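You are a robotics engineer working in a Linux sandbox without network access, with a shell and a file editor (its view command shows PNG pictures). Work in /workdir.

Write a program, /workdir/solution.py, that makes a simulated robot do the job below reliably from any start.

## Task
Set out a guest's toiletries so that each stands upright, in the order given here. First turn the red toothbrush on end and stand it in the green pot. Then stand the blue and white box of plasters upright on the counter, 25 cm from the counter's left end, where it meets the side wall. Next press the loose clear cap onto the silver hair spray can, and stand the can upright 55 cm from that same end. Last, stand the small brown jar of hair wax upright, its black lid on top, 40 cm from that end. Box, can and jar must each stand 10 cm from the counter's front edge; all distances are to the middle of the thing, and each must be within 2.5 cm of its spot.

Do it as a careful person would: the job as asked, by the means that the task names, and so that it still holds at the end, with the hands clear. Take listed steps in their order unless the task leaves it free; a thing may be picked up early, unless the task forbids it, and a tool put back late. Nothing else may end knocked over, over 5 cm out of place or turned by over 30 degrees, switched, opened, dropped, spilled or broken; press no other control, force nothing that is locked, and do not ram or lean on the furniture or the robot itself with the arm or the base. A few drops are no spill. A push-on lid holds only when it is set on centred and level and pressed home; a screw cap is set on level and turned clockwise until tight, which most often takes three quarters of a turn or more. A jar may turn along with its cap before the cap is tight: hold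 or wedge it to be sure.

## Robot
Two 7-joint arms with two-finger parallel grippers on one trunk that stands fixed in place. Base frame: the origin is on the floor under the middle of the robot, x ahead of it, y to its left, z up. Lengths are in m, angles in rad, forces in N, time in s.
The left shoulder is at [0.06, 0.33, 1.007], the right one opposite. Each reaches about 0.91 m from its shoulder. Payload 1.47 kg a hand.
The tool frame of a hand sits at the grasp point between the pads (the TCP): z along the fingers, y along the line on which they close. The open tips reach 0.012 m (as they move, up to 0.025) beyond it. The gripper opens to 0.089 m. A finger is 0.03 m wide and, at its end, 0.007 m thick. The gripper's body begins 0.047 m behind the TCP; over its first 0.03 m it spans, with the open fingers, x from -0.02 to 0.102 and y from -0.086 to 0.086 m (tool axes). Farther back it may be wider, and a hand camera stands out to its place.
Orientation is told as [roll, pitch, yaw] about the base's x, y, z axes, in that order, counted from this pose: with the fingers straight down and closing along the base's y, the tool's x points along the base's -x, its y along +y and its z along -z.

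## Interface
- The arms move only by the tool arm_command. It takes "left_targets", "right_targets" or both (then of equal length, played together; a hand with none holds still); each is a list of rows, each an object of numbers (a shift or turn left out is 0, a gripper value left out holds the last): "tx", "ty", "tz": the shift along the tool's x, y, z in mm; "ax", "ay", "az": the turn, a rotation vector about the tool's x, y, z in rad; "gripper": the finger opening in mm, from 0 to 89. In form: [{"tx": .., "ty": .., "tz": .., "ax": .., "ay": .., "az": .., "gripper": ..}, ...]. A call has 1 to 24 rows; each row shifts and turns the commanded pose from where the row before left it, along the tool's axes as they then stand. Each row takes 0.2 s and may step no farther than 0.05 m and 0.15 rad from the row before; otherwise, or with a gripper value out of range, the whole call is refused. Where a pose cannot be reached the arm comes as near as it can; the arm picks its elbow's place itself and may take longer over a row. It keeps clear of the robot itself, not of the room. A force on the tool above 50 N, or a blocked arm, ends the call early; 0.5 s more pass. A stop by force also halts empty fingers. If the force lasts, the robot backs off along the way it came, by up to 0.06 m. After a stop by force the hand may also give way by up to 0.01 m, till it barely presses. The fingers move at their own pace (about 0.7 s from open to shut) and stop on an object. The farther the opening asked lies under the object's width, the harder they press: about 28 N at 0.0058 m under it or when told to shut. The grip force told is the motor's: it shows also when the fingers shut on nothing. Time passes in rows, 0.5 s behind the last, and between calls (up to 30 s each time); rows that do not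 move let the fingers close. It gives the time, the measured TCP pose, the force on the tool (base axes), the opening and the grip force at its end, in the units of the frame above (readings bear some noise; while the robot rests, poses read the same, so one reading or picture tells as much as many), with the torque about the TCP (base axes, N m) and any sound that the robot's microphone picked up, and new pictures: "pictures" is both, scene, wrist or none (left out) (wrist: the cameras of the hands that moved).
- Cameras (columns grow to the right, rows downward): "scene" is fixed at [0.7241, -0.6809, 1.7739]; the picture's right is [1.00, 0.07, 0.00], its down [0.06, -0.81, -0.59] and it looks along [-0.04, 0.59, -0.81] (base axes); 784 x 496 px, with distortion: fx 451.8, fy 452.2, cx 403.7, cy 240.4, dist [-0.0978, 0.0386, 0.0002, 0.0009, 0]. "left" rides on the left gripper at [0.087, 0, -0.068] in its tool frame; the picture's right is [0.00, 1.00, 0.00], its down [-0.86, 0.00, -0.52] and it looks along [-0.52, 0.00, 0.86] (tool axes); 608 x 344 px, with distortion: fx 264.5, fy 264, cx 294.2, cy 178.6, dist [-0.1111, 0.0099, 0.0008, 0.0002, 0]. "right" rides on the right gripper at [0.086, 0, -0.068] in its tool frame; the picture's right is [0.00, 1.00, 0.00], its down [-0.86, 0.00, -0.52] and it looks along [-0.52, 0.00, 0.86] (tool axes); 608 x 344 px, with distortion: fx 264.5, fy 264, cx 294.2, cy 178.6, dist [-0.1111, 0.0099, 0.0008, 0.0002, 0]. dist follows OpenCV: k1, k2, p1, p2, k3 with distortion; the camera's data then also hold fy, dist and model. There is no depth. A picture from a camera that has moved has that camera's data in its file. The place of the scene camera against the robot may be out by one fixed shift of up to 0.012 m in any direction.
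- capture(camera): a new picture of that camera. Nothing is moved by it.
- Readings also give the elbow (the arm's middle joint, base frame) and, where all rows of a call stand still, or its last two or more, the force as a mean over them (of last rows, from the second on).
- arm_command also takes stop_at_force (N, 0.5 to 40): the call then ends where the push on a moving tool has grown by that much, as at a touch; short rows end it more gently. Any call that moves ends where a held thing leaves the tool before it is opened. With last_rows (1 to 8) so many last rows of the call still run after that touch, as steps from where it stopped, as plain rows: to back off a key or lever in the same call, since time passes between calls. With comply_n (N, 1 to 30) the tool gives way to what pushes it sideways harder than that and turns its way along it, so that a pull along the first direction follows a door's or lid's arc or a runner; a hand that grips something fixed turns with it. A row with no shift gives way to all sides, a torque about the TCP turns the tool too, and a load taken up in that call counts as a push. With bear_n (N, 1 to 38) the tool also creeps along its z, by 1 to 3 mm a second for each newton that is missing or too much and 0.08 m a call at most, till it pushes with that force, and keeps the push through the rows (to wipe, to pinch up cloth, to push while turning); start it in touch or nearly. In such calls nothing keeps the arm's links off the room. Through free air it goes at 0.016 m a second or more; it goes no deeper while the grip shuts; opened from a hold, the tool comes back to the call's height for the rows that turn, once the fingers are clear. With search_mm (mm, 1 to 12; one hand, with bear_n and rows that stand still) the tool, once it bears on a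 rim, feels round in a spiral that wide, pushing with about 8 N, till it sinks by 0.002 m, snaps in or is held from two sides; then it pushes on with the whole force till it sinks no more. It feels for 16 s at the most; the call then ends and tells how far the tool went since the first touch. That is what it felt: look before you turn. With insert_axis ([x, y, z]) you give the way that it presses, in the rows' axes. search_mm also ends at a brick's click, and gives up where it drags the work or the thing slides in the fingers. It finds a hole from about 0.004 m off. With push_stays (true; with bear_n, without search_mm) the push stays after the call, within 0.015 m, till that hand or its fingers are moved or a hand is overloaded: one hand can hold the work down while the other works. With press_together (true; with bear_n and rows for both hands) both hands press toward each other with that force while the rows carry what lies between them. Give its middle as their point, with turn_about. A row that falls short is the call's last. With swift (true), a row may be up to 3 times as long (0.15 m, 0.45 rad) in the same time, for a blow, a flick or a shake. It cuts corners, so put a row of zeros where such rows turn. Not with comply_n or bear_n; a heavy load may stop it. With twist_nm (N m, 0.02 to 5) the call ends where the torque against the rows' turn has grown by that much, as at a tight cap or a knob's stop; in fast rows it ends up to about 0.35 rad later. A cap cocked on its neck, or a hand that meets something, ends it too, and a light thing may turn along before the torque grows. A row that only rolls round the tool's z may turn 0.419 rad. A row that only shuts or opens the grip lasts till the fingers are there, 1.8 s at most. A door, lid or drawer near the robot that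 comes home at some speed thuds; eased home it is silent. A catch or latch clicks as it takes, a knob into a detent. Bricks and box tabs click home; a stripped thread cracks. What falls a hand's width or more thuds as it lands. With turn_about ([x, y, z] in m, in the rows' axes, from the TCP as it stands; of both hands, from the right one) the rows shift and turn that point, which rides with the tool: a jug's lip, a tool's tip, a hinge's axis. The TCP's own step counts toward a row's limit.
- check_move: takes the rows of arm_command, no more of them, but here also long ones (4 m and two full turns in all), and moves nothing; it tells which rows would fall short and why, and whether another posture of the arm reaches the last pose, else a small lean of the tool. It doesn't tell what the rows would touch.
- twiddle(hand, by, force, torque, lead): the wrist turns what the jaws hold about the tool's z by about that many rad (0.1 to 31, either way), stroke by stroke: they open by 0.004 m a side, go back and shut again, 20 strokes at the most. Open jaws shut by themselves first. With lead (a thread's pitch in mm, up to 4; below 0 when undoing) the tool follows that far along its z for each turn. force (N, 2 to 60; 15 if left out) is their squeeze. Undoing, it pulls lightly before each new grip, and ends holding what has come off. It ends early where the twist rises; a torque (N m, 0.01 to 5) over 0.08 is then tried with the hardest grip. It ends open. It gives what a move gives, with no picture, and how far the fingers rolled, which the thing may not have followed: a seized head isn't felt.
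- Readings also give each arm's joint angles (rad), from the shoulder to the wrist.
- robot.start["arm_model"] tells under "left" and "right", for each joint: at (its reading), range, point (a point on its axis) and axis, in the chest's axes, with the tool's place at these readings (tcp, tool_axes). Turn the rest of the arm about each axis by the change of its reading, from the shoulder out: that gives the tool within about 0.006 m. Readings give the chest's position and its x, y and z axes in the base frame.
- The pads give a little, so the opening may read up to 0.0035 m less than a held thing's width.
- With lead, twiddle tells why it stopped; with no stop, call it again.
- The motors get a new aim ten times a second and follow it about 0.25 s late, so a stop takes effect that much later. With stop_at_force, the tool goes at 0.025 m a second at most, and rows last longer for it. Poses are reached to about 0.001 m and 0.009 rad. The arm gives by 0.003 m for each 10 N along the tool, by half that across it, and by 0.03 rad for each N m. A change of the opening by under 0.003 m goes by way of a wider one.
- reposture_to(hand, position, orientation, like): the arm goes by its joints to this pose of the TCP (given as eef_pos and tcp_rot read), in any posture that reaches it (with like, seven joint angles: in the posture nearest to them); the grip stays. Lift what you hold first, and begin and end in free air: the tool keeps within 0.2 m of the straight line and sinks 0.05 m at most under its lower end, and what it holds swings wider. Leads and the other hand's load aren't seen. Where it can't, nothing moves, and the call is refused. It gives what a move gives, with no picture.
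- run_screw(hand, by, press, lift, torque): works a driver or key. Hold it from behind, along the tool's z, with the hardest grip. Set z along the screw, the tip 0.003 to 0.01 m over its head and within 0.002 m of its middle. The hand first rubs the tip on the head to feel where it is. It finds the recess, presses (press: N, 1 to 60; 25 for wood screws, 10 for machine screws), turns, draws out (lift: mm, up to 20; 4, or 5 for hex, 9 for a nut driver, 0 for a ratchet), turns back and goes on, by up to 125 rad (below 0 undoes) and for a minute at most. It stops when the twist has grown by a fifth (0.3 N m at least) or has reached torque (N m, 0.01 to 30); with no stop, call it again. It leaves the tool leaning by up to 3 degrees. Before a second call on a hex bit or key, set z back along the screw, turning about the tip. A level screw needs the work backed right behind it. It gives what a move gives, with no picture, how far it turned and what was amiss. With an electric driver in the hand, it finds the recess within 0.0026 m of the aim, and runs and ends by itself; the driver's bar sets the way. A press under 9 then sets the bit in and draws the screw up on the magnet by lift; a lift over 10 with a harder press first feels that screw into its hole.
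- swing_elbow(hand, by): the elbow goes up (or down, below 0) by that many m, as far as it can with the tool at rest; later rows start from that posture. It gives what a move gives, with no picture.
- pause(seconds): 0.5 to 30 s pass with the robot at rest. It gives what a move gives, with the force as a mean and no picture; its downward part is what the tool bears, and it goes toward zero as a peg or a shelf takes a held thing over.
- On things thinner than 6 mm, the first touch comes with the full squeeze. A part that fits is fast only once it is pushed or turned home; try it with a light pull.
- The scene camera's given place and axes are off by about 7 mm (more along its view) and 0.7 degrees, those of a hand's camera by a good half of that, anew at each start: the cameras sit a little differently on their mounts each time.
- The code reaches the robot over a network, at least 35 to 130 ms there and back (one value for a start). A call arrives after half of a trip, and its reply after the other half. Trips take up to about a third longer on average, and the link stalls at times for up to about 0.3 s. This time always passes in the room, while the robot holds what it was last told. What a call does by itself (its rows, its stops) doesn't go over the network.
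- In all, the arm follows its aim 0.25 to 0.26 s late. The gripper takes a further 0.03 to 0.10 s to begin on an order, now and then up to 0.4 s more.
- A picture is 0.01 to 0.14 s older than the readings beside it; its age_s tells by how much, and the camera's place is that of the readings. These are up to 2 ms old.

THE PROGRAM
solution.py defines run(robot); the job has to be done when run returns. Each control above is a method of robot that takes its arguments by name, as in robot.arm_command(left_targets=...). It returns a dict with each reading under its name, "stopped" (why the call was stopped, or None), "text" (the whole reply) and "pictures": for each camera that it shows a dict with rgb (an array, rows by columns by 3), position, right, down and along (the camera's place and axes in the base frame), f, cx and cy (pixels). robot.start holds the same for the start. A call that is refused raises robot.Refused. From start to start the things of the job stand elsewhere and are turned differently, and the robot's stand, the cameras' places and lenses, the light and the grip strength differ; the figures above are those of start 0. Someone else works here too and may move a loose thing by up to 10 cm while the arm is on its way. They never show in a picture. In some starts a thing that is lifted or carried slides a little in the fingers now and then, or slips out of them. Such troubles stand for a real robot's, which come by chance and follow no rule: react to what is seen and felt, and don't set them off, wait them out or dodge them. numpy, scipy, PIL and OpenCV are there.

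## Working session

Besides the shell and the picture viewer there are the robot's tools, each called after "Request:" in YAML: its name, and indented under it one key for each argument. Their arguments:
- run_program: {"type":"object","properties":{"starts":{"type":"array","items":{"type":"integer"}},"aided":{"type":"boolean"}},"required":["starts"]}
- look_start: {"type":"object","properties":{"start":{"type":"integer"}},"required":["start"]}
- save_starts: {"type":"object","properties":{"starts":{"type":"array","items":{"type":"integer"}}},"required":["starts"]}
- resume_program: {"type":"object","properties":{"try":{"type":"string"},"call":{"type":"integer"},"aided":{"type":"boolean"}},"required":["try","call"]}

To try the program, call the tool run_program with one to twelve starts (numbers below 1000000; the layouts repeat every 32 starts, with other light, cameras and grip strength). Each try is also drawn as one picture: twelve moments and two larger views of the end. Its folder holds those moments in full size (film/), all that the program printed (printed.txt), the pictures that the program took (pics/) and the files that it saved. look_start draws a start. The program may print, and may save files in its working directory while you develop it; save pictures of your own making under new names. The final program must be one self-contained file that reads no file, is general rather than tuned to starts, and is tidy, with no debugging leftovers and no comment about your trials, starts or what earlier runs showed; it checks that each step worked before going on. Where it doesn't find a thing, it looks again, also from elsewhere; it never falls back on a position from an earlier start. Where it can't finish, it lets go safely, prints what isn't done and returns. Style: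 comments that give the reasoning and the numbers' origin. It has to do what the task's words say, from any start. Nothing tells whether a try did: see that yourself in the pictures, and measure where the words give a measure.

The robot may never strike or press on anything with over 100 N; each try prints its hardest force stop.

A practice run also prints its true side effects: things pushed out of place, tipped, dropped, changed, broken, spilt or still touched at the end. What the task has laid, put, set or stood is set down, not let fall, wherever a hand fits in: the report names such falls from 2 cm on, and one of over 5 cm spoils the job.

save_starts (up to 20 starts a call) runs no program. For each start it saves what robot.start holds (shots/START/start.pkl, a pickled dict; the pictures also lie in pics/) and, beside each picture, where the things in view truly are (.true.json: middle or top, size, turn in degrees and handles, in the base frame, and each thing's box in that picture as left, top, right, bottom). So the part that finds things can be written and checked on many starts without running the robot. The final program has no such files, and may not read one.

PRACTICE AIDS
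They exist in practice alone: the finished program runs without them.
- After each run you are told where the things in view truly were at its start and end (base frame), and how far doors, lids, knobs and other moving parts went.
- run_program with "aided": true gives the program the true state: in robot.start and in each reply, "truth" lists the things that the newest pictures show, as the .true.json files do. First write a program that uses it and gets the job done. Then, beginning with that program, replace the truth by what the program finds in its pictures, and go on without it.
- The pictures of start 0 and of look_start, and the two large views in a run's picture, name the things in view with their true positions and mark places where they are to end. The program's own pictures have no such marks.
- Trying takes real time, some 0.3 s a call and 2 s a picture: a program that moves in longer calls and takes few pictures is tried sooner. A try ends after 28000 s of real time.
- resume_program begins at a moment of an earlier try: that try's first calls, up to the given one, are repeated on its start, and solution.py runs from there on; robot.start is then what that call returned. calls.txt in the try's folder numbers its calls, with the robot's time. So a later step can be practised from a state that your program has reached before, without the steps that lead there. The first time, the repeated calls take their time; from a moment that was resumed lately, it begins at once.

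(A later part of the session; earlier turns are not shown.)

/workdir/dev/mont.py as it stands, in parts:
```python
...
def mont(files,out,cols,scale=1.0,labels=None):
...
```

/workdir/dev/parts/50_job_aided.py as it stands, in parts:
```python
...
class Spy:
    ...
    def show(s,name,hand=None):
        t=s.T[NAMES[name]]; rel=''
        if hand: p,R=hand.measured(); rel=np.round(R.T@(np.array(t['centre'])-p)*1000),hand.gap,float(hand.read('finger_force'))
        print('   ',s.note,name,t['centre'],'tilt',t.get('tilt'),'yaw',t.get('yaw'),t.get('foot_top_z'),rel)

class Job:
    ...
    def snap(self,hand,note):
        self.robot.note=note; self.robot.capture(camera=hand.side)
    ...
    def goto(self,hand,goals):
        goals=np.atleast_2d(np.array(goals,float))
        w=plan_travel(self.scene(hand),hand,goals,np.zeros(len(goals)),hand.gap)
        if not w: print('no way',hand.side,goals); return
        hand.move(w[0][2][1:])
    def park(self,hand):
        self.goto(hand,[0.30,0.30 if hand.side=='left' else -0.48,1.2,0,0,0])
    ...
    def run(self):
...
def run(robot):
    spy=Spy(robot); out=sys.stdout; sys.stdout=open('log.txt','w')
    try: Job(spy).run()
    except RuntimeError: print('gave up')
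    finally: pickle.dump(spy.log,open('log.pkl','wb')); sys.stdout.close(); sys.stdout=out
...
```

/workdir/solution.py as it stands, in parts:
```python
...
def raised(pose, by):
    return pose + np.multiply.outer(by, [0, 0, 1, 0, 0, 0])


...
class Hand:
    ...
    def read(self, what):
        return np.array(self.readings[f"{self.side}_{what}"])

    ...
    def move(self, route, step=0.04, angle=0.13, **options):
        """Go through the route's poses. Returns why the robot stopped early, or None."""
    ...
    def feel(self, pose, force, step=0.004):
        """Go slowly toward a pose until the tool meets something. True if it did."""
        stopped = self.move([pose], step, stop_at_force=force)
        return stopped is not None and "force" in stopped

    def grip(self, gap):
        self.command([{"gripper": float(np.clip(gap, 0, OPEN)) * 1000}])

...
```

```bash
cd /workdir; cat dev/parts/50_job_aided.py; cat dev/dry.py; cat dev/geo.py dev/mont.py dev/chan.py
```

```text
import time, pickle, os
NAMES={'brush':'toothbrush','pot':'toothbrush pot','box':'box of plasters','can':'hair spray can','cap':'hair spray cap','jar':'hair wax tin'}
class Spy:
    def __init__(s,robot):
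        s._r=robot; s.start=robot.start; s.Refused=robot.Refused; s.T={}; s.log=[]; s.state=dict(robot.start); s.note=''; s.n=0; s._take(robot.start)
    def _take(s,rep):
        s.state.update({k:v for k,v in rep.items() if k not in('pictures','truth','arm_model')})
        for t in rep.get('truth') or []:
            if 'centre' not in t and t['name']=='toothbrush pot': t=dict(t,centre=[t['top'][0],t['top'][1],0.866])
            o=s.T.get(t['name'])
            if o and 'centre' in t and t['name'] in NAMES.values() and np.linalg.norm(np.subtract(o['centre'],t['centre']))>0.004:
                d=[np.linalg.norm(np.subtract(s.state[h+'_eef_pos'],t['centre'])) for h in('left','right')]
                hf=[s.state[h+'_finger_force']>5 for h in('left','right')]
                if not any(a<0.13 and b for a,b in zip(d,hf)): print(f"  !! call {s.n} t={s.state['t']} {t['name']} moved {o['centre']} -> {t['centre']} tilt {t.get('tilt')} yaw {o.get('yaw')}->{t.get('yaw')} hands {np.round(d,2)}")
            s.T[t['name']]=t
        for c,p in (rep.get('pictures') or {}).items():
            p=dict(p); p['png']=cv2.imencode('.png',p.pop('rgb'))[1]
            s.log.append(dict(cam=c,pic=p,state=dict(s.state),truth=dict(s.T),fresh=[t['name'] for t in rep.get('truth') or []],note=s.note))
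        if rep.get('stopped') and 'as much as was asked' not in rep['stopped']: print(f'  !! call {s.n} stop:',rep['stopped'])
        for l in rep['text'].splitlines():
            if l.startswith('heard'): print(f'  call {s.n}',l)
    def __getattr__(s,n):
        f=getattr(s._r,n)
        def g(**k):
            rep=f(**k); s.n+=1; s._take(rep); return rep
        return g
    def thing(s,name):
        t=s.T[NAMES[name]]; c=np.array(t['centre']); yaw=np.radians(t['yaw'])
        if name=='brush': return Thing(name,np.r_[c[:2],COUNTER_Z+0.005],turn(2,yaw)@turn(1,np.pi/2))
        return standing(name,c,yaw)
    def show(s,name,hand=None):
        t=s.T[NAMES[name]]; rel=''
        if hand: p,R=hand.measured(); rel=np.round(R.T@(np.array(t['centre'])-p)*1000),hand.gap,float(hand.read('finger_force'))
        print('   ',s.note,name,t['centre'],'tilt',t.get('tilt'),'yaw',t.get('yaw'),t.get('foot_top_z'),rel)

class Job:
    def __init__(self,robot):
        self.robot=robot; self.readings=dict(robot.start)
        self.hands={s:Hand(robot,s,self.readings) for s in('left','right')}
        c=robot.T['short counter']['top']; self.counter=Counter(np.array([c[0]-0.385,c[1]+0.31]),0.0)
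        self.things={}
    def refresh(self):
        for n in NAMES:
            if NAMES[n] in self.robot.T and n not in self.done: self.things[n]=self.robot.thing(n)
    def snap(self,hand,note):
        self.robot.note=note; self.robot.capture(camera=hand.side)
    def scene(self,hand,without=(),near=()):
        other=self.hands['left' if hand.side=='right' else 'right']
        return Scene(self.counter,[t for n,t in self.things.items() if n not in without],other,near)
    def goto(self,hand,goals):
        goals=np.atleast_2d(np.array(goals,float))
        w=plan_travel(self.scene(hand),hand,goals,np.zeros(len(goals)),hand.gap)
        if not w: print('no way',hand.side,goals); return
        hand.move(w[0][2][1:])
    def park(self,hand):
        self.goto(hand,[0.30,0.30 if hand.side=='left' else -0.48,1.2,0,0,0])
    def pick(self,hand,name,ends):
        for attempt in range(3):
            self.refresh(); thing=self.things[name]; t0=time.time()
            scene=self.scene(hand,near=(name,)); grasps=grasps_of(thing)
            gap=min(grasps[0].width+0.03,OPEN)
            poses=np.array([g.pose for g in grasps]); cost=np.array([g.cost for g in grasps])
            rise=np.maximum(0.05,thing.centre[2]+thing.depth()+HOVER+lowest_tip(poses[:,TILT],gap)-poses[:,Z])
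            hovers=raised(poses,rise)
            cost=cost+tightness(scene.hand_clearance(subdivide(np.stack([hovers,poses],1),0.02,1),gap),False)
            ways=plan_travel(self.scene(hand),hand,hovers,cost,gap,poses[:,None])
            best=None; seen=set()
            for total,i,route,end in ways:
                key=(round(grasps[i].pose[TILT],2),round(grasps[i].pose[ROLL],2),round(grasps[i].pose[HEADING]/1.0))
                if key in seen: continue
                seen.add(key); g=grasps[i]; pose=raised(route[-1],-rise[i])
                c=plan_carry(self.scene(hand,without=(name,)),hand,end,pose,g.held,g.width,*ends(g.held))
                if c and (best is None or total+c[0]<best[0]): best=(total+c[0],g,route,pose,c)
                if best and len(seen)>=4 or len(seen)>20: break
            if best is None: print('NO PLAN',name,len(ways),np.isfinite(cost).sum()); raise RuntimeError
            tot,g,route,pose,c=best
            print(name,'grasp',np.round(pose,2),'end',np.round(c[2],2),'cost',round(tot,1),round(c[0],1),'clear',round(float(scene.hand_clearance(pose,gap)),3),'plan s',round(time.time()-t0,1))
            if getattr(self,'dry',False): hand.grip(gap); hand.move(route[1:]); hand.move([pose]); break
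            hand.grip(gap); hand.move(route[1:]); self.snap(hand,'hover '+name); self.refresh()
            if np.linalg.norm(self.things[name].centre-thing.centre)>0.003: continue
            if hand.feel(pose,4,0.01): print('  touched on the way down',hand.pose-pose)
            self.snap(hand,'around '+name); self.refresh()
            if np.linalg.norm(self.things[name].centre-thing.centre)>0.003: hand.move([route[-1]]); continue
            break
        hand.grip(0); self.robot.show(name,hand); hand.held=g.held; self.things.pop(name); self.done.add(name)
        return g
    def carry(self,hand,name,g,ends):
        ends=ends(hand.held)
        c=plan_carry(self.scene(hand),hand,hand.joints,hand.pose,hand.held,g.width,*ends)
        if c is None: print('NO CARRY',name); raise RuntimeError
        _,route,end=c
        r=hand.move(route[1:2],0.015); self.snap(hand,'lifted '+name); self.robot.show(name,hand)
        r=r or hand.move(route[2:],0.025,0.1); self.snap(hand,'carried '+name); self.robot.show(name,hand)
        if r: print('  carry stopped',r); time.sleep(0); self.robot.pause(seconds=2); self.snap(hand,'dropped '+name); self.robot.capture(camera='scene'); self.robot.show(name); raise RuntimeError
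        return end
    def down(self,hand,name,g,end,force=2.5):
        t=hand.feel(raised(end,-0.008),force); print('  touch',t,np.round((hand.pose-end)[:3]*1000,1))
        hand.grip(g.width+0.025); self.robot.note='released'; self.robot.show(name,hand)
        self.things[name]=hand.held.moved(*hand.measured()); hand.held=None
        if name=='brush':
            hand.move([hand.pose-np.r_[tool_axes(hand.pose)[:,2]*0.07,0,0,0]],0.02)
        else: hand.move([raised(hand.pose,0.06)],0.02)
        self.snap(hand,'after '+name); self.robot.show(name)
    def spot(self,name):
        def ends(held):
            c=standing(held.name,self.counter.place(FROM_EDGE,FROM_WALL[name])).centre
            p=holding_poses(held,c); cost=0.5*np.abs(np.cos(p[:,HEADING])) if name=='box' else np.zeros(len(p))
            return p,cost,LIFT
        return ends
    def run(self):
        self.done=set(); self.refresh(); L,R=self.hands['left'],self.hands['right']
        self.goto(R,[0.42,-0.3,1.16,0,0.5,0]); self.snap(R,'survey')
        self.goto(L,[0.42,0.22,1.16,0,0.5,0]); self.snap(L,'survey'); self.park(L)
        def pot(held):
            self.refresh(); c=self.things['pot'].centre.copy(); c[2]=COUNTER_Z+POT_FLOOR+0.095
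            p=holding_poses(held,c); return p,np.zeros(len(p)),0.115,('pot',)
        g=self.pick(R,'brush',pot); end=self.carry(R,'brush',g,pot); self.down(R,'brush',g,end,1.5); self.park(R)
        g=self.pick(L,'box',self.spot('box')); end=self.carry(L,'box',g,self.spot('box')); self.down(L,'box',g,end)
        def can(held):
            self.refresh(); c=self.things['can'].centre.copy(); c[2]=COUNTER_Z+CAP_SEAT+0.03
            p=holding_poses(held,c); return p,np.zeros(len(p)),0.07,('can',)
        g=self.pick(L,'cap',can); end=self.carry(L,'cap',g,can)
        self.refresh(); off=self.things['can'].centre[:2]-np.array(self.robot.T[NAMES['cap']]['centre'][:2]); print('  off',off)
        if np.linalg.norm(off)>0.01: end=self.carry(L,'cap',g,can)
        else: end[:2]+=off
        L.move([raised(end,0.06)],0.003); L.feel(raised(end,-0.012),3); print('  touch at',np.round((L.pose-end)[:3]*1000,1)); self.snap(L,'on can'); L.sounds=''
        t=L.feel(raised(L.pose,-0.008),16,0.001); print('  pressed',t,np.round((L.pose-end)[:3]*1000,1),L.read('force'),L.sounds); self.snap(L,'pressed'); self.robot.show('cap',L)
        self.done.add('can'); L.held=standing('capped',self.things.pop('can').centre).seen_from(*L.measured())
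        end=self.carry(L,'can',g,self.spot('can')); print('  weight',L.mean_force()); self.down(L,'can',g,end); self.robot.show('cap')
        g=self.pick(L,'jar',self.spot('jar')); end=self.carry(L,'jar',g,self.spot('jar')); print('  weight',L.mean_force()); self.down(L,'jar',g,end); self.park(L); self.snap(L,'end')
        for n in FROM_WALL: print(n,'off by',np.round((self.robot.T[NAMES[n]]['centre'][:2]-self.counter.place(FROM_EDGE,FROM_WALL[n]))*1000))
def run(robot):
    spy=Spy(robot); out=sys.stdout; sys.stdout=open('log.txt','w')
    try: Job(spy).run()
    except RuntimeError: print('gave up')
    finally: pickle.dump(spy.log,open('log.pkl','wb')); sys.stdout.close(); sys.stdout=out
import sys
# kinematic stand-in for the robot: checks plans on the saved starts
import pickle,json,sys,numpy as np,importlib.util
sys.path.insert(0,'/workdir')
import solution as S
from scipy.spatial.transform import Rotation as Rot
class Fake:
    class Refused(Exception):pass
    def __init__(s,i):
        s.start=pickle.load(open(f'/workdir/shots/{i}/start.pkl','rb')); T={}
        for c in ['scene','left','right']:
            for t in json.load(open(f'/workdir/shots/{i}/pics/000_{c}.true.json'))['things']: T.setdefault(t['name'],t)
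        j=T['hair wax tin']['centre']; T.setdefault('hair spray cap',dict(name='hair spray cap',centre=[j[0],j[1]+.1,.846],yaw=0))
        s.start['truth']=list(T.values()); s.st={k:v for k,v in s.start.items() if k not in('pictures','truth')}
        s.arm={h:S.Arm(s.start['arm_model'][h],[0,0,1.007],np.eye(3)) for h in('left','right')}
    def arm_command(s,left_targets=None,right_targets=None,**k):
        h='left' if left_targets else 'right'; rows=left_targets or right_targets
        p=np.array(s.st[h+'_eef_pos']);R=Rot.from_euler('xyz',s.st[h+'_tcp_rot']).as_matrix()@np.diag([-1.,1,-1]); path=[]
        for r in rows:
            d=np.array([r.get(k,0) for k in('tx','ty','tz')])/1000;a=np.array([r.get(k,0) for k in('ax','ay','az')])
            assert np.linalg.norm(d)<=0.05 and np.linalg.norm(a)<=0.15,(d,a)
            p=p+R@d;R=R@Rot.from_rotvec(a).as_matrix(); path.append(S.pose_from(p,R,0))
            if 'gripper' in r: s.st[h+'_finger_gap']=r['gripper']/1000
        q=s.arm[h].follow(np.array(s.st[h+'_joint angles']),np.array([path]))[0][0,-1]
        s.st[h+'_joint angles']=q;s.st[h+'_eef_pos']=p;s.st[h+'_tcp_rot']=Rot.from_matrix(R@np.diag([-1.,1,-1])).as_euler('xyz')
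        return dict(s.st)
    def capture(s,**k): return dict(text='',stopped=None)
    def pause(s,**k): return dict(s.st,**{'left_mean force':[0,0,0],'right_mean force':[0,0,0]})
if __name__=='__main__':
  for i in map(int,sys.argv[1:]):
    print('=====',i); spy=S.Spy(Fake(i)); S.Spy.show=lambda *a:None; j=S.Job(spy); j.dry=True
    try: j.run()
    except RuntimeError: print('gave up')
import cv2,json,numpy as np
def load(f):
    j=json.load(open(f.replace('.png','.json'))); return cv2.imread(f),j
def proj(j,P):
    R=np.array([j['right'],j['down'],j['along']]); X=(P-np.array(j['position']))@R.T
    x=X[...,:2]/X[...,2:]; r2=(x**2).sum(-1); k1,k2,p1,p2,k3=j['dist']
    f=1+k1*r2+k2*r2**2
    u=x[...,0]*f+2*p1*x[...,0]*x[...,1]+p2*(r2+2*x[...,0]**2); v=x[...,1]*f+p1*(r2+2*x[...,1]**2)+2*p2*x[...,0]*x[...,1]
    return np.stack([u*j['f']+j['cx'],v*j['fy']+j['cy']],-1)
if __name__=='__main__':
    out=[]
    for n in ['008','010','016','019']:
        im,j=load(f'runs/005_start4/pics/{n}_left.png')
        S=3000
        xs=np.arange(0.12,-0.12,-1/S); zs=np.arange(0.31,-0.04,-1/S)
        X,Z=np.meshgrid(xs,zs); P=np.stack([0.45+X,0*X-0.25,1.12+Z],-1)
        uv=proj(j,P).astype(np.float32); o=cv2.remap(im,uv[...,0],uv[...,1],cv2.INTER_CUBIC)
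        for x in range(-12,13,2):
            c=int((0.12-x/100)*S); cv2.line(o,(c,0),(c,o.shape[0]),(0,0,255) if x==0 else (0,200,0),1); cv2.putText(o,str(x),(c,12),0,.45,(0,0,255))
        for z in range(-4,31,2):
            c=int((0.31-z/100)*S); cv2.line(o,(0,c),(o.shape[1],c),(0,0,255) if z==0 else (0,200,0),1); cv2.putText(o,str(z),(0,c),0,.45,(0,0,255))
        out.append(o)
    cv2.imwrite('dev/m1.png',np.hstack(out[:3]))
import sys,cv2,numpy as np
def mont(files,out,cols,scale=1.0,labels=None):
    ims=[cv2.imread(f) if isinstance(f,str) else f for f in files]
    ims=[cv2.resize(i,None,fx=scale,fy=scale,interpolation=cv2.INTER_AREA if scale<1 else cv2.INTER_CUBIC) for i in ims]
    h=max(i.shape[0] for i in ims);w=max(i.shape[1] for i in ims)
    rows=(len(ims)+cols-1)//cols
    M=np.zeros((rows*h,cols*w,3),np.uint8)
    for k,i in enumerate(ims):
        r,c=divmod(k,cols);M[r*h:r*h+i.shape[0],c*w:c*w+i.shape[1]]=i
        if labels: cv2.putText(M,str(labels[k]),(c*w+4,r*h+16),0,0.55,(0,255,255),2)
    cv2.imwrite(out,M)
if __name__=='__main__':
    out=sys.argv[1];cols=int(sys.argv[2]);sc=float(sys.argv[3])
    mont(sys.argv[4:],out,cols,sc,[f.split('/')[-3] if 'shots' in f else f.split('/')[-1] for f in sys.argv[4:]])
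import cv2,numpy as np,sys
from mont import mont
out=[]
for f in sys.argv[1:]:
    im=cv2.imread(f).astype(np.float32)
    L=np.log(cv2.GaussianBlur(im,(0,0),1.0)+8)
    b,g,r=L[...,0],L[...,1],L[...,2]
    yb=(r+g)/2-b; rg=r-g
    yb-=np.median(yb); rg-=np.median(rg)
    out.append(im.astype(np.uint8))
    c=np.stack([128-yb*900,128-rg*700+yb*450,128+rg*700+yb*450],-1)
    out.append(np.clip(c,0,255).astype(np.uint8))
    l=L.mean(-1); gm=np.hypot(cv2.Sobel(l,-1,1,0)/8,cv2.Sobel(l,-1,0,1)/8)
    out.append(cv2.cvtColor(np.clip(gm*6000,0,255).astype(np.uint8),cv2.COLOR_GRAY2BGR))
mont(out,'dev/m1.png',3)
```

```bash
cd /workdir; python3 - <<'E'
import re
s=open('dev/parts/50_job_aided.py').read()
s=s.replace("""            if hand.feel(pose,4,0.01): print('  touched on the way down',hand.pose-pose)
""","""            if name=='brush':
                hand.grip(0.03); hand.move([raised(pose,0.008)],0.015)
                t=hand.feel(raised(pose,-0.008),2,0.002); print('  counter at',t,np.round((hand.pose-pose)[:3]*1000,1),hand.read('force'))
                hand.move([raised(hand.pose,0.0007)]); print('   force',hand.read('force'))
            elif hand.feel(pose,4,0.01): print('  touched on the way down',hand.pose-pose)
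""")
s=s.replace("""        t=L.feel(raised(L.pose,-0.008),16,0.001); print('  pressed',t,np.round((L.pose-end)[:3]*1000,1),L.read('force'),L.sounds); self.snap(L,'pressed'); self.robot.show('cap',L)
""","""        t=L.feel(raised(L.pose,-0.014),16,0.001); print('  pressed',t,np.round((L.pose-end)[:3]*1000,1),L.read('force'),L.sounds); self.snap(L,'pressed'); self.robot.show('cap',L)
        if 'snap' not in L.sounds: print('NO SNAP'); raise RuntimeError
""")
s=s.replace("""        self.goto(R,[0.42,-0.3,1.16,0,0.5,0]); self.snap(R,'survey')
        self.goto(L,[0.42,0.22,1.16,0,0.5,0]); self.snap(L,'survey'); self.park(L)
""","""        self.goto(R,[0.42,-0.3,1.16,0,0.5,0]); self.snap(R,'survey')
        self.goto(L,[0.42,0.28,1.16,0,0.5,0]); self.snap(L,'survey')
        self.goto(L,[0.42,0.05,1.16,0,0.5,0]); self.snap(L,'survey'); self.park(L)
""")
open('dev/parts/50_job_aided.py','w').write(s)
E
cat dev/parts/10* dev/parts/20* dev/parts/30* dev/parts/50_job_aided.py > solution.py; cat runs/006_start24/log.txt; ls runs runs/006_start24
```

```text
brush grasp [ 0.42 -0.37  0.84  1.64  0.17  0.  ] end [ 0.57 -0.4   0.96  2.09 -1.4   0.  ] cost 4.9 4.2 clear 0.056 plan s 3.1
    around brush brush [0.422, -0.329, 0.824] tilt 0 yaw -86.0 [0.816, 0.833] (array([37.,  1., 28.]), 0.0087, 27.8)
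    lifted brush brush [0.422, -0.33, 0.842] tilt 0 yaw -86.0 [0.833, 0.851] (array([37., -0., 27.]), 0.0087, 28.4)
    carried brush brush [0.583, -0.421, 1.033] tilt 90 yaw 168.0 [0.938, 1.128] (array([36.,  0., 27.]), 0.0087, 27.6)
  touch True [ 0.  -0.4 -1. ]
  !! call 21 t=46.4 toothbrush moved [0.6, -0.435, 0.906] -> [0.596, -0.439, 0.905] tilt 65 yaw -59.0->-64.0 hands [0.85 0.07]
    released brush [0.596, -0.439, 0.905] tilt 65 yaw -64.0 [0.819, 0.992] (array([44.,  2., 51.]), 0.0308, 0.1)
    after brush brush [0.596, -0.439, 0.905] tilt 65 yaw -64.0 [0.819, 0.992] 
box grasp [ 0.7   0.46  0.91  5.59 -0.35  0.16] end [ 0.48  0.26  0.91  4.71 -0.35  0.  ] cost 17.1 13.5 clear 0.028 plan s 6.6
    around box box [0.687, 0.481, 0.87] tilt 9 yaw -40.0 [0.816, 0.924] (array([-6.,  0., 49.]), 0.0239, 27.6)
    lifted box box [0.688, 0.48, 0.924] tilt 9 yaw -40.0 [0.87, 0.978] (array([-6.,  1., 49.]), 0.0235, 27.9)
    carried box box [0.481, 0.282, 0.882] tilt 1 yaw -90.0 [0.829, 0.935] (array([-6., -0., 49.]), 0.0235, 27.7)
  touch True [0.6 1.4 2. ]
    released box [0.48, 0.282, 0.868] tilt 0 yaw -90.0 [0.816, 0.921] (array([-6.,  1., 50.]), 0.0504, 0.1)
    after box box [0.48, 0.282, 0.868] tilt 0 yaw -90.0 [0.816, 0.921] 
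cap grasp [0.58 0.23 0.86 5.24 0.   0.  ] end [ 0.51 -0.02  1.01  3.67  0.    0.  ] cost 5.3 5.0 clear 0.036 plan s 3.8
    around cap cap [0.58, 0.23, 0.846] tilt 0 yaw -90.0 [0.816, 0.876] (array([-1., -0., 16.]), 0.0511, 27.6)
    lifted cap cap [0.58, 0.23, 0.991] tilt 0 yaw -90.0 [0.961, 1.021] (array([-1., -0., 16.]), 0.0511, 27.9)
    carried cap cap [0.507, -0.02, 1.066] tilt 0 yaw -180.0 [1.035, 1.096] (array([-1.,  0., 15.]), 0.0511, 27.4)
  off [0.001 0.   ]
  touch at [-1.6 -0.9  0.9]
  call 52 heard: snap
  pressed False [-1.6 -0.9 -7.1] [-0.8  0.5 11.1] heard: snap
    pressed cap [0.508, -0.02, 0.997] tilt 0 yaw -180.0 [0.967, 1.027] (array([-0.,  1., 16.]), 0.0511, 28.1)
    lifted can can [0.507, -0.021, 0.924] tilt 0 yaw -130.0 [0.83, 1.018] (array([  0.,   0., 103.]), 0.0511, 27.6)
    carried can can [0.481, -0.02, 0.925] tilt 1 yaw -130.0 [0.83, 1.019] (array([ -0.,  -0., 102.]), 0.0511, 27.1)
  weight [ 0.13 -0.29 -1.52]
  touch True [ 0.9 -0.1  0.4]
    released can [0.481, -0.019, 0.91] tilt 0 yaw -130.0 [0.816, 1.004] (array([ -0.,   1., 103.]), 0.0774, 0.1)
    after can can [0.481, -0.019, 0.91] tilt 0 yaw -130.0 [0.816, 1.004] 
    after can cap [0.481, -0.019, 0.997] tilt 0 yaw -180.0 [0.967, 1.027] 
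jar grasp [0.58 0.13 0.88 3.67 0.   0.  ] end [0.48 0.13 0.88 3.67 0.   0.  ] cost 0.6 0.2 clear 0.045 plan s 1.9
    around jar jar [0.58, 0.13, 0.85] tilt 0 yaw -90.0 [0.816, 0.884] (array([ 0., -1., 27.]), 0.0553, 27.9)
    lifted jar jar [0.58, 0.13, 0.865] tilt 0 yaw -90.0 [0.831, 0.899] (array([ 0., -0., 26.]), 0.0553, 27.5)
    carried jar jar [0.48, 0.13, 0.864] tilt 0 yaw -90.0 [0.83, 0.898] (array([ 0.,  0., 27.]), 0.0553, 28.2)
  weight [ 0.07 -0.1  -1.16]
  touch True [0.8 0.8 0.5]
    released jar [0.48, 0.131, 0.85] tilt 0 yaw -90.0 [0.816, 0.884] (array([ 0.,  0., 26.]), 0.0808, 0.0)
    after jar jar [0.48, 0.131, 0.85] tilt 0 yaw -90.0 [0.816, 0.884] 
box off by [0. 2.]
can off by [1. 1.]
jar off by [0. 1.]
runs:
003_start0
004_start0
005_start4
006_start0
006_start24
006_start5

runs/006_start24:
calls.txt
film
film.png
log.pkl
log.txt
pics
printed.txt
solution.py
```

Request:
run_program:
  starts: [33,34,35,38,39,40]
  aided: true

```text
start 33: the program ran to its end; ended at 152 s after 84 calls; force stops 0; side effects: none; picture: runs/007_start33/film.png
truly, at the start (base frame, m): toothbrush middle [0.47, -0.477, 0.824], turned 96.0 degrees; toothbrush pot top [0.525, -0.303, 0.822], turned 18.0 degrees; box of plasters middle [0.409, 0.427, 0.868], turned -40.0 degrees; short counter top [0.765, 0.17, 0.816], turned -90.0 degrees; hair spray can middle [0.552, -0.012, 0.91], turned -64.0 degrees; hair wax tin middle [0.58, 0.08, 0.85], turned -90.0 degrees; spray button middle [0.552, -0.012, 1.013], slid to -0.0 (shut 0.0, open 0.003); toothbrush pot middle [0.525, -0.303, 0.866], turned 18.0 degrees; wax tin lid middle [0.58, 0.08, 0.88], turned -90.0 degrees; hair spray cap middle [0.58, 0.18, 0.846], turned -90.0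 degrees
truly, at the end (base frame, m): toothbrush middle [0.527, -0.286, 0.905], turned 83.0 degrees; box of plasters middle [0.48, 0.231, 0.868], turned -90.0 degrees; short counter top [0.765, 0.17, 0.816], turned -90.0 degrees; hair spray can middle [0.481, -0.07, 0.91], turned -64.0 degrees; hair wax tin middle [0.481, 0.079, 0.85], turned -90.0 degrees; wax tin lid middle [0.481, 0.079, 0.88], turned -90.0 degrees; toothbrush pot middle [0.525, -0.303, 0.866], turned 18.0 degrees
truly, parts that move: spray button slides from 0 (shut) to 3 (open) mm: -0 at the start, -0 to -0 on the way, -0 at the end; top towel drawer slides from 0 (shut) to 400 (open) mm: 0 at the start, 0 to 0 on the way, 0 at the end

start 34: the program ran to its end; ended at 147 s after 84 calls; force stops 0; side effects: none; picture: runs/007_start34/film.png
truly, at the start (base frame, m): toothbrush middle [0.51, -0.4, 0.824], turned -159.0 degrees; toothbrush pot top [0.508, -0.21, 0.822], turned 59.0 degrees; box of plasters middle [0.524, 0.403, 0.868], turned -40.0 degrees; short counter top [0.765, 0.22, 0.816], turned -90.0 degrees; hair spray can middle [0.396, 0.011, 0.91], turned 91.0 degrees; hair wax tin middle [0.58, 0.13, 0.85], turned -90.0 degrees; spray button middle [0.396, 0.011, 1.013], slid to -0.0 (shut 0.0, open 0.003); wax tin lid middle [0.58, 0.13, 0.88], turned -90.0 degrees; hair spray cap middle [0.58, 0.23, 0.846], turned -90.0 degrees; toothbrush pot middle [0.508, -0.21, 0.866], turned 59.0 degrees
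truly, at the end (base frame, m): toothbrush middle [0.501, -0.194, 0.905], turned 107.0 degrees; box of plasters middle [0.481, 0.281, 0.868], turned -90.0 degrees; short counter top [0.765, 0.22, 0.816], turned -90.0 degrees; hair spray can middle [0.479, -0.019, 0.91], turned 91.0 degrees; hair wax tin middle [0.479, 0.13, 0.85], turned -90.0 degrees; wax tin lid middle [0.479, 0.13, 0.88], turned -90.0 degrees; spray button middle [0.479, -0.019, 1.013], slid to -0.0 (shut 0.0, open 0.003); hair spray cap middle [0.479, -0.019, 0.997], turned -180.0 degrees
truly, parts that move: spray button slides from 0 (shut) to 3 (open) mm: -0 at the start, -0 to -0 on the way, -0 at the end; top towel drawer slides from 0 (shut) to 400 (open) mm: 0 at the start, 0 to 0 on the way, 0 at the end

start 35: the program ran to its end; ended at 162 s after 86 calls; force stops 0; side effects: none; picture: runs/007_start35/film.png
truly, at the start (base frame, m): toothbrush middle [0.521, -0.362, 0.824], turned -90.0 degrees; toothbrush pot top [0.432, -0.2, 0.822], turned 109.0 degrees; box of plasters middle [0.561, 0.476, 0.868], turned -40.0 degrees; short counter top [0.765, 0.22, 0.816], turned -90.0 degrees; hair spray can middle [0.503, 0.109, 0.91], turned 73.0 degrees; hair wax tin middle [0.58, 0.13, 0.85], turned -90.0 degrees; spray button middle [0.503, 0.109, 1.013], slid to -0.0 (shut 0.0, open 0.003); wax tin lid middle [0.58, 0.13, 0.88], turned -90.0 degrees; toothbrush pot middle [0.432, -0.2, 0.866], turned 109.0 degrees; hair spray cap middle [0.58, 0.23, 0.846], turned -90.0 degrees
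truly, at the end (base frame, m): toothbrush middle [0.419, -0.187, 0.905], turned 134.0 degrees; toothbrush pot top [0.432, -0.2, 0.822], turned 109.0 degrees; box of plasters middle [0.48, 0.28, 0.868], turned 90.0 degrees; short counter top [0.765, 0.22, 0.816], turned -90.0 degrees; hair spray can middle [0.479, -0.019, 0.91], turned 73.0 degrees; hair wax tin middle [0.48, 0.13, 0.85], turned -75.0 degrees; wax tin lid middle [0.48, 0.13, 0.88], turned -75.0 degrees; spray button middle [0.479, -0.019, 1.013], slid to -0.0 (shut 0.0, open 0.003); hair spray cap middle [0.479, -0.019, 0.997], turned -105.0 degrees
truly, parts that move: spray button slides from 0 (shut) to 3 (open) mm: -0 at the start, -0 to -0 on the way, -0 at the end; drain stopper slides from 0 (shut) to 11 (open) mm: -0 at the start, -0 to -0 on the way, -0 at the end; top towel drawer slides from 0 (shut) to 400 (open) mm: 0 at the start, 0 to 0 on the way, 0 at the end

start 38: the program ran to its end; ended at 78 s after 42 calls; force stops 0; side effects: none; picture: runs/007_start38/film.png
truly, at the start (base frame, m): toothbrush middle [0.386, -0.061, 0.824], turned 63.0 degrees; toothbrush pot top [0.525, -0.042, 0.822], turned 68.0 degrees; box of plasters middle [0.475, 0.381, 0.868], turned -40.0 degrees; short counter top [0.715, 0.27, 0.816], turned -90.0 degrees; hair spray can middle [0.537, 0.052, 0.91], turned 179.0 degrees; hair wax tin middle [0.53, 0.18, 0.85], turned -90.0 degrees; spray button middle [0.537, 0.052, 1.013], slid to -0.0 (shut 0.0, open 0.003); toothbrush pot middle [0.525, -0.042, 0.866], turned 68.0 degrees; wax tin lid middle [0.53, 0.18, 0.88], turned -90.0 degrees; hair spray cap middle [0.53, 0.28, 0.846], turned -90.0 degrees
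truly, at the end (base frame, m): toothbrush middle [0.549, -0.037, 0.914], turned 12.0 degrees; box of plasters middle [0.43, 0.329, 0.868], turned -90.0 degrees; short counter top [0.715, 0.27, 0.816], turned -90.0 degrees; hair spray can middle [0.537, 0.052, 0.91], turned 179.0 degrees; hair wax tin middle [0.53, 0.18, 0.85], turned -90.0 degrees; toothbrush pot middle [0.525, -0.042, 0.866], turned 68.0 degrees; spray button middle [0.537, 0.052, 1.013], slid to -0.0 (shut 0.0, open 0.003); hair spray cap middle [0.53, 0.28, 0.846], turned -90.0 degrees; wax tin lid middle [0.53, 0.18, 0.88], turned -90.0 degrees; sponge middle [0.68, 0.07, 0.832]; nail brush middle [0.68, 0.18, 0.833], turned -5.0 degrees; face cloth middle [0.715, 0.378, 0.82]
truly, parts that move: spray button slides from 0 (shut) to 3 (open) mm: -0 at the start, -0 to -0 on the way, -0 at the end; soap pump slides from 0 (shut) to 15 (open) mm: -0 at the start, -0 to -0 on the way, -0 at the end

start 39: the program ran to its end; ended at 145 s after 84 calls; force stops 0; side effects: none; picture: runs/007_start39/film.png
truly, at the start (base frame, m): toothbrush middle [0.518, -0.35, 0.824], turned -113.0 degrees; toothbrush pot top [0.647, -0.33, 0.822], turned -77.0 degrees; box of plasters middle [0.568, 0.36, 0.868], turned -40.0 degrees; short counter top [0.815, 0.17, 0.816], turned -90.0 degrees; hair spray can middle [0.464, -0.047, 0.91], turned 118.0 degrees; hair wax tin middle [0.63, 0.08, 0.85], turned -90.0 degrees; spray button middle [0.464, -0.047, 1.013], slid to -0.0 (shut 0.0, open 0.003); wax tin lid middle [0.63, 0.08, 0.88], turned -90.0 degrees; hair spray cap middle [0.63, 0.18, 0.846], turned -90.0 degrees
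truly, at the end (base frame, m): toothbrush middle [0.663, -0.338, 0.905], turned -27.0 degrees; toothbrush pot top [0.647, -0.33, 0.822], turned -77.0 degrees; box of plasters middle [0.528, 0.229, 0.868], turned -90.0 degrees; short counter top [0.815, 0.17, 0.816], turned -90.0 degrees; hair spray can middle [0.529, -0.071, 0.91], turned 118.0 degrees; hair wax tin middle [0.531, 0.08, 0.85], turned -90.0 degrees; wax tin lid middle [0.531, 0.08, 0.88], turned -90.0 degrees; hair spray cap middle [0.529, -0.07, 0.997], turned -90.0 degrees; spray button middle [0.529, -0.07, 1.013], slid to -0.0 (shut 0.0, open 0.003); nail brush middle [0.78, 0.08, 0.833], turned -5.0 degrees; sponge middle [0.78, -0.03, 0.832]; top towel drawer middle [0.643, 0.194, 0.657], slid to 0.0 (shut 0.0, open 0.4); face cloth middle [0.815, 0.278, 0.82]; scrubbing brush middle [0.94, 0.023, 0.858], turned -85.0 degrees; toothbrush pot middle [0.647, -0.33, 0.866], turned -77.0 degrees
truly, parts that move: spray button slides from 0 (shut) to 3 (open) mm: -0 at the start, -0 to -0 on the way, -0 at the end; left cupboard door turns from 0 (shut) to 95 (open) degrees: 0 at the start, 0 to 0 on the way, 0 at the end; soap pump slides from 0 (shut) to 15 (open) mm: -0 at the start, -0 to -0 on the way, -0 at the end; top towel drawer slides from 0 (shut) to 400 (open) mm: 0 at the start, 0 to 0 on the way, 0 at the end

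start 40: the program ran to its end; ended at 149 s after 83 calls; force stops 0; side effects: none; picture: runs/007_start40/film.png
truly, at the start (base frame, m): toothbrush middle [0.448, -0.154, 0.824], turned 25.0 degrees; toothbrush pot top [0.543, -0.419, 0.822], turned 127.0 degrees; box of plasters middle [0.542, 0.31, 0.868], turned -40.0 degrees; short counter top [0.765, 0.17, 0.816], turned -90.0 degrees; hair spray can middle [0.41, 0.073, 0.91], turned 25.0 degrees; hair wax tin middle [0.58, 0.08, 0.85], turned -90.0 degrees; spray button middle [0.41, 0.073, 1.013], slid to -0.0 (shut 0.0, open 0.003); wax tin lid middle [0.58, 0.08, 0.88], turned -90.0 degrees; hair spray cap middle [0.58, 0.18, 0.846], turned -90.0 degrees
truly, at the end (base frame, m): toothbrush middle [0.553, -0.433, 0.905], turned -50.0 degrees; box of plasters middle [0.479, 0.23, 0.868], turned -90.0 degrees; short counter top [0.765, 0.17, 0.816], turned -90.0 degrees; hair spray can middle [0.481, -0.07, 0.91], turned 25.0 degrees; hair wax tin middle [0.481, 0.08, 0.85], turned -90.0 degrees; toothbrush pot middle [0.543, -0.419, 0.866], turned 127.0 degrees; wax tin lid middle [0.481, 0.08, 0.88], turned -90.0 degrees
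truly, parts that move: spray button slides from 0 (shut) to 3 (open) mm: -0 at the start, -0 to -0 on the way, -0 at the end; top towel drawer slides from 0 (shut) to 400 (open) mm: 0 at the start, 0 to 0 on the way, 0 at the end
```

```bash
cd /workdir; for s in 33 34 35 38 39 40; do echo == $s; grep -E '!!|grasp|NO|gave|counter at|force|pressed [TF]|no way' runs/007_start$s/log.txt | cut -c1-170; done; cat runs/007_start38/log.txt | tail -8
```

```text
== 33
brush grasp [ 0.47 -0.44  0.84 -1.47  0.    0.  ] end [ 0.52 -0.32  0.96 -1.57 -1.57  0.  ] cost 5.5 4.5 clear 0.054 plan s 2.5
  counter at True [ 0.5 -0.6 -1.5] [-0.1  0.5  1.6]
   force [-0.6 -0.4 -0.2]
  !! call 26 t=51.1 toothbrush moved [0.525, -0.308, 0.917] -> [0.527, -0.286, 0.905] tilt 58 yaw -40.0->83.0 hands [0.69 0.06]
box grasp [ 0.43  0.41  0.91  5.59 -0.52  0.  ] end [ 0.48  0.21  0.91  4.71 -0.52  0.  ] cost 3.9 1.3 clear 0.025 plan s 2.3
cap grasp [0.58 0.18 0.86 5.24 0.   0.  ] end [ 0.55 -0.01  1.01  5.24  0.    0.  ] cost 4.0 3.7 clear 0.036 plan s 9.3
  pressed True [ 0.5 -0.6  0.3] [0.3 0.1 0.1] heard: snap
jar grasp [0.58 0.08 0.88 5.24 0.   0.  ] end [0.48 0.08 0.88 5.24 0.   0.  ] cost 0.7 0.2 clear 0.045 plan s 2.5
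== 34
brush grasp [ 0.47 -0.41  0.84  0.37  0.17  0.  ] end [ 0.51 -0.23  0.96 -1.31 -1.4   0.  ] cost 4.3 3.8 clear 0.056 plan s 2.6
  counter at True [ 0.1 -0.1 -1.4] [ 1.  -0.3  0.6]
   force [1.1 0.7 1. ]
  !! call 26 t=50.4 toothbrush moved [0.509, -0.213, 0.917] -> [0.501, -0.194, 0.905] tilt 57 yaw 90.0->107.0 hands [0.61 0.07]
box grasp [0.52 0.4  0.91 5.59 0.   0.  ] end [0.48 0.28 0.91 4.71 0.   0.  ] cost 0.9 0.4 clear 0.048 plan s 2.7
cap grasp [0.58 0.23 0.86 5.24 0.   0.  ] end [0.4  0.01 1.01 3.67 0.   0.  ] cost 5.2 4.9 clear 0.036 plan s 3.2
  pressed True [ 0.4 -0.5  0.1] [ 0.4 -1.   0.1] heard: snap
jar grasp [0.58 0.13 0.88 3.67 0.   0.  ] end [0.48 0.13 0.88 3.67 0.   0.  ] cost 0.6 0.2 clear 0.045 plan s 2.4
== 35
brush grasp [ 0.52 -0.4   0.84  1.57  0.17  0.  ] end [ 0.45 -0.22  0.96 -0.79 -1.4   0.  ] cost 5.0 4.2 clear 0.056 plan s 4.1
  counter at True [-0.3 -0.7 -1.5] [ 1.  -0.4  0.8]
   force [ 0.3 -0.6 -0.6]
  !! call 26 t=54.9 toothbrush moved [0.436, -0.203, 0.917] -> [0.419, -0.187, 0.905] tilt 58 yaw 169.0->134.0 hands [0.58 0.07]
box grasp [ 0.58  0.46  0.91  5.59 -0.52  0.  ] end [ 0.48  0.3   0.91  7.85 -0.52  0.  ] cost 3.7 1.2 clear 0.026 plan s 2.1
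cap grasp [0.58 0.23 0.86 5.24 0.   0.  ] end [0.5  0.11 1.01 4.97 0.   0.  ] cost 4.2 3.6 clear 0.036 plan s 13.6
  pressed True [ 0.8 -2.   0.3] [-0.8  0.   1.2] heard: snap
jar grasp [0.58 0.13 0.88 4.97 0.   0.  ] end [0.48 0.13 0.88 5.24 0.   0.  ] cost 0.7 0.3 clear 0.045 plan s 2.4
== 38
brush grasp [ 0.4  -0.03  0.84  1.1   0.    0.  ] end [ 0.52 -0.06  0.96  1.31  1.57  0.  ] cost 6.5 4.7 clear 0.021 plan s 3.3
  counter at True [ 0.6  0.2 -1.3] [ 0.4 -0.1  0.6]
   force [0.3 0.7 0. ]
  !! call 26 t=52.9 toothbrush moved [0.521, -0.043, 0.917] -> [0.549, -0.037, 0.914] tilt 72 yaw 87.0->12.0 hands [0.51 0.06]
no way right [[ 0.3  -0.48  1.2   0.    0.    0.  ]]
box grasp [0.48 0.38 0.91 5.59 0.   0.  ] end [0.43 0.33 0.91 4.71 0.   0.  ] cost 0.8 0.3 clear 0.048 plan s 2.4
NO PLAN cap 189 80
gave up
== 39
brush grasp [ 0.5  -0.39  0.84  1.17  0.17  0.  ] end [ 0.63 -0.32  0.96  2.62 -1.4   0.  ] cost 5.0 4.4 clear 0.056 plan s 2.7
  counter at True [ 0.2 -0.3 -1.5] [-0.5 -0.2  0.1]
   force [-0.7 -0.3  0.4]
  !! call 26 t=51.1 toothbrush moved [0.644, -0.328, 0.917] -> [0.663, -0.338, 0.905] tilt 58 yaw 27.0->-27.0 hands [0.79 0.07]
box grasp [0.57 0.36 0.91 8.73 0.17 0.  ] end [0.53 0.23 0.91 7.85 0.17 0.  ] cost 1.4 0.4 clear 0.047 plan s 3.3
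cap grasp [0.63 0.18 0.86 7.07 0.   0.  ] end [ 0.46 -0.05  1.01  7.07  0.    0.  ] cost 5.3 4.6 clear 0.025 plan s 4.4
  pressed True [ 0.4  0.5 -0.1] [-0.7  0.1 -0.2] heard: snap
jar grasp [0.63 0.08 0.88 7.07 0.   0.  ] end [0.53 0.08 0.88 7.07 0.   0.  ] cost 0.7 0.2 clear 0.045 plan s 2.2
no way left [[0.3 0.3 1.2 0.  0.  0. ]]
== 40
brush grasp [ 0.49 -0.14  0.84  0.44 -0.17  0.  ] end [ 0.53 -0.4   0.96 -1.05  1.4   0.  ] cost 4.2 3.7 clear 0.056 plan s 2.4
  counter at True [-0.7 -0.1 -1.4] [0.5 0.  0.6]
   force [-0.2 -0.1  0.5]
  !! call 24 stop: stopped in row 24 (right hand): the held thing left the tool; the commanded pose is now the measured one
box grasp [0.54 0.31 0.91 5.59 0.   0.  ] end [0.48 0.23 0.91 4.71 0.   0.  ] cost 0.8 0.3 clear 0.048 plan s 2.4
cap grasp [0.58 0.18 0.86 5.24 0.   0.  ] end [0.41 0.07 1.01 5.24 0.   0.  ] cost 4.0 3.7 clear 0.036 plan s 8.8
  pressed True [ 0.   0.  -2.9] [-1.2  0.   1.1] heard: snap
jar grasp [0.58 0.08 0.88 5.24 0.   0.  ] end [0.48 0.08 0.88 5.24 0.   0.  ] cost 0.7 0.2 clear 0.045 plan s 2.1
    around box box [0.475, 0.381, 0.869] tilt 0 yaw -40.0 [0.816, 0.921] (array([-0.,  0., 42.]), 0.0247, 28.4)
    lifted box box [0.475, 0.381, 0.883] tilt 0 yaw -40.0 [0.83, 0.936] (array([ 0.,  0., 42.]), 0.0247, 27.5)
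    carried box box [0.431, 0.329, 0.883] tilt 0 yaw -90.0 [0.831, 0.936] (array([-0., -0., 42.]), 0.0247, 27.6)
  touch True [-0.2 -1.  -0.2]
    released box [0.43, 0.329, 0.868] tilt 0 yaw -90.0 [0.816, 0.921] (array([ 1., -0., 43.]), 0.0509, 0.1)
    after box box [0.43, 0.329, 0.868] tilt 0 yaw -90.0 [0.816, 0.921] 
NO PLAN cap 189 80
gave up
```

View /workdir/runs/007_start38/film.png

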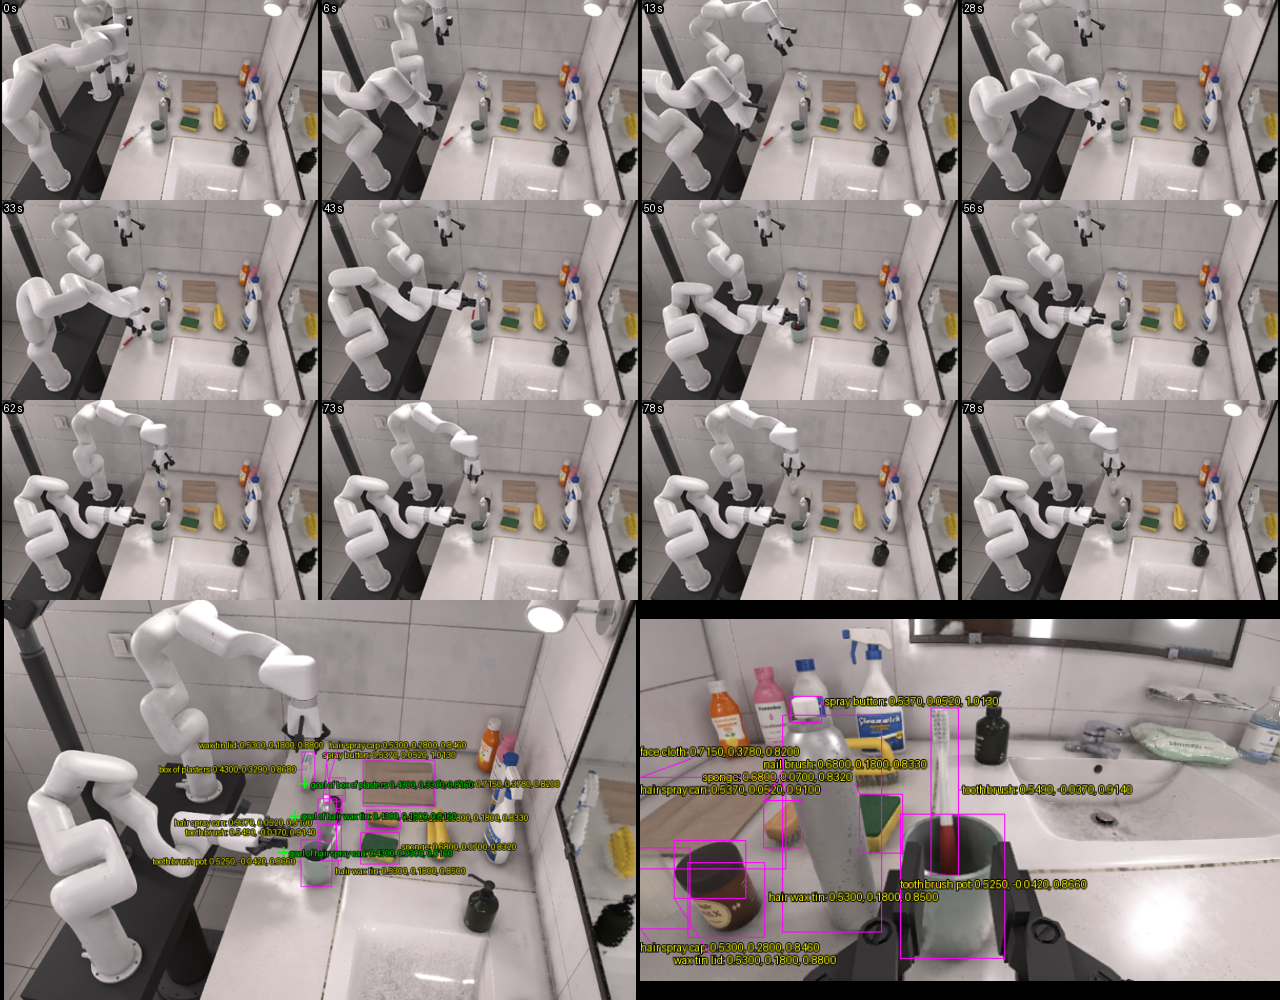

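```bash
cd /workdir; head -14 runs/007_start40/log.txt; sed -n 15,30p runs/007_start40/calls.txt | cut -c1-200; head -12 runs/007_start33/log.txt
```

```text
brush grasp [ 0.49 -0.14  0.84  0.44 -0.17  0.  ] end [ 0.53 -0.4   0.96 -1.05  1.4   0.  ] cost 4.2 3.7 clear 0.056 plan s 2.4
  counter at True [-0.7 -0.1 -1.4] [0.5 0.  0.6]
   force [-0.2 -0.1  0.5]
    around brush brush [0.448, -0.154, 0.824] tilt 3 yaw 25.0 [0.816, 0.833] (array([-37.,   0.,  27.]), 0.0089, 28.2)
    lifted brush brush [0.448, -0.154, 0.842] tilt 3 yaw 25.0 [0.833, 0.851] (array([-37.,  -0.,  27.]), 0.0089, 27.4)
    carried brush brush [0.542, -0.417, 1.035] tilt 90 yaw 92.0 [0.94, 1.13] (array([-34.,   0.,  27.]), 0.0079, 28.8)
  !! call 24 stop: stopped in row 24 (right hand): the held thing left the tool; the commanded pose is now the measured one
  touch False [ 1.1  0.3 19.6]
    released brush [0.553, -0.433, 0.905] tilt 57 yaw -50.0 [0.82, 0.989] (array([-65.,  -0.,  52.]), 0.0307, 0.1)
    after brush brush [0.553, -0.433, 0.905] tilt 57 yaw -50.0 [0.82, 0.989] 
box grasp [0.54 0.31 0.91 5.59 0.   0.  ] end [0.48 0.23 0.91 4.71 0.   0.  ] cost 0.8 0.3 clear 0.048 plan s 2.4
    around box box [0.542, 0.31, 0.869] tilt 0 yaw -40.0 [0.816, 0.921] (array([ 2.,  0., 42.]), 0.0248, 25.9)
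    lifted box box [0.542, 0.31, 0.883] tilt 0 yaw -40.0 [0.831, 0.936] (array([ 2.,  0., 43.]), 0.0248, 25.9)
    carried box box [0.479, 0.23, 0.884] tilt 0 yaw -90.0 [0.831, 0.936] (array([ 2.,  0., 42.]), 0.0248, 26.5)
15 30.4 s arm_command
16 31.2 s arm_command
17 31.2 s capture
18 32.4 s arm_command
19 34.6 s arm_command
20 34.7 s capture
21 40.1 s arm_command
22 41.5 s arm_command
23 41.6 s capture
24 47.4 s arm_command
25 48.4 s arm_command
26 50.4 s arm_command
27 50.5 s capture
28 55.3 s arm_command
29 58.6 s arm_command
30 61.6 s arm_command
brush grasp [ 0.47 -0.44  0.84 -1.47  0.    0.  ] end [ 0.52 -0.32  0.96 -1.57 -1.57  0.  ] cost 5.5 4.5 clear 0.054 plan s 2.5
  counter at True [ 0.5 -0.6 -1.5] [-0.1  0.5  1.6]
   force [-0.6 -0.4 -0.2]
    around brush brush [0.471, -0.477, 0.824] tilt 0 yaw 96.0 [0.816, 0.833] (array([37., -1., 17.]), 0.0094, 28.1)
    lifted brush brush [0.47, -0.477, 0.843] tilt 0 yaw 96.0 [0.835, 0.852] (array([38., -0., 17.]), 0.0094, 28.0)
    carried brush brush [0.524, -0.307, 1.032] tilt 90 yaw -57.0 [0.937, 1.127] (array([38.,  0., 17.]), 0.0094, 27.9)
  touch True [ 0.4  0.3 -0.8]
  !! call 26 t=51.1 toothbrush moved [0.525, -0.308, 0.917] -> [0.527, -0.286, 0.905] tilt 58 yaw -40.0->83.0 hands [0.69 0.06]
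    released brush [0.527, -0.286, 0.905] tilt 58 yaw 83.0 [0.821, 0.99] (array([49., -2., 38.]), 0.031, 0.1)
    after brush brush [0.527, -0.286, 0.905] tilt 58 yaw 83.0 [0.821, 0.99] 
box grasp [ 0.43  0.41  0.91  5.59 -0.52  0.  ] end [ 0.48  0.21  0.91  4.71 -0.52  0.  ] cost 3.9 1.3 clear 0.025 plan s 2.3
    around box box [0.41, 0.428, 0.869] tilt 0 yaw -40.0 [0.816, 0.921] (array([ 2.,  0., 48.]), 0.0246, 26.6)
```

```bash
cd /workdir; cat > dev/data.py <<'E'
import pickle,glob,cv2,numpy as np,json
NAMES={'brush':'toothbrush','pot':'toothbrush pot','box':'box of plasters','can':'hair spray can','cap':'hair spray cap','jar':'hair wax tin'}
def load(run):
    L=pickle.load(open(run+'/log.pkl','rb'))
    for e in L: e['pic']['rgb']=cv2.imdecode(e['pic']['png'],1); e['run']=run.split('/')[-1]
    return L
def runs(pat='00[67]*'): return sorted(r[:-8] for r in glob.glob(f'/workdir/runs/{pat}/log.pkl'))
def bgr(e): return e['pic']['rgb'][...,::-1].copy()
E
cd dev; python3 - <<'E'
from data import *; from mont import mont
ims=[];lab=[]
for r in runs()[:]:
    L=load(r)
    s=[e for e in L if e['note']=='survey']
    if len(s)==3 and len(ims)<12:
        for e in (s[1],s[2],s[0]): ims.append(bgr(e)); lab.append(e['run'])
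print({k:(v if k not in('rgb','png') else 0) for k,v in e['pic'].items()})
mont(ims,'m1.png',3,1.0,lab)
E
```

```text
{'position': array([ 0.4639, -0.3007,  1.2618]), 'right': array([-0.0034, -1.    ,  0.005 ]), 'down': array([-0.999 ,  0.0036,  0.0443]), 'along': array([-0.0443, -0.0049, -0.999 ]), 'f': 264.5, 'cx': 294.2, 'cy': 178.6, 'fy': 264.0, 'dist': array([-0.1111,  0.0099,  0.0008,  0.0002,  0.    ]), 'model': 'radial', 'age_s': 0.102, 'png': 0, 'rgb': 0}
```

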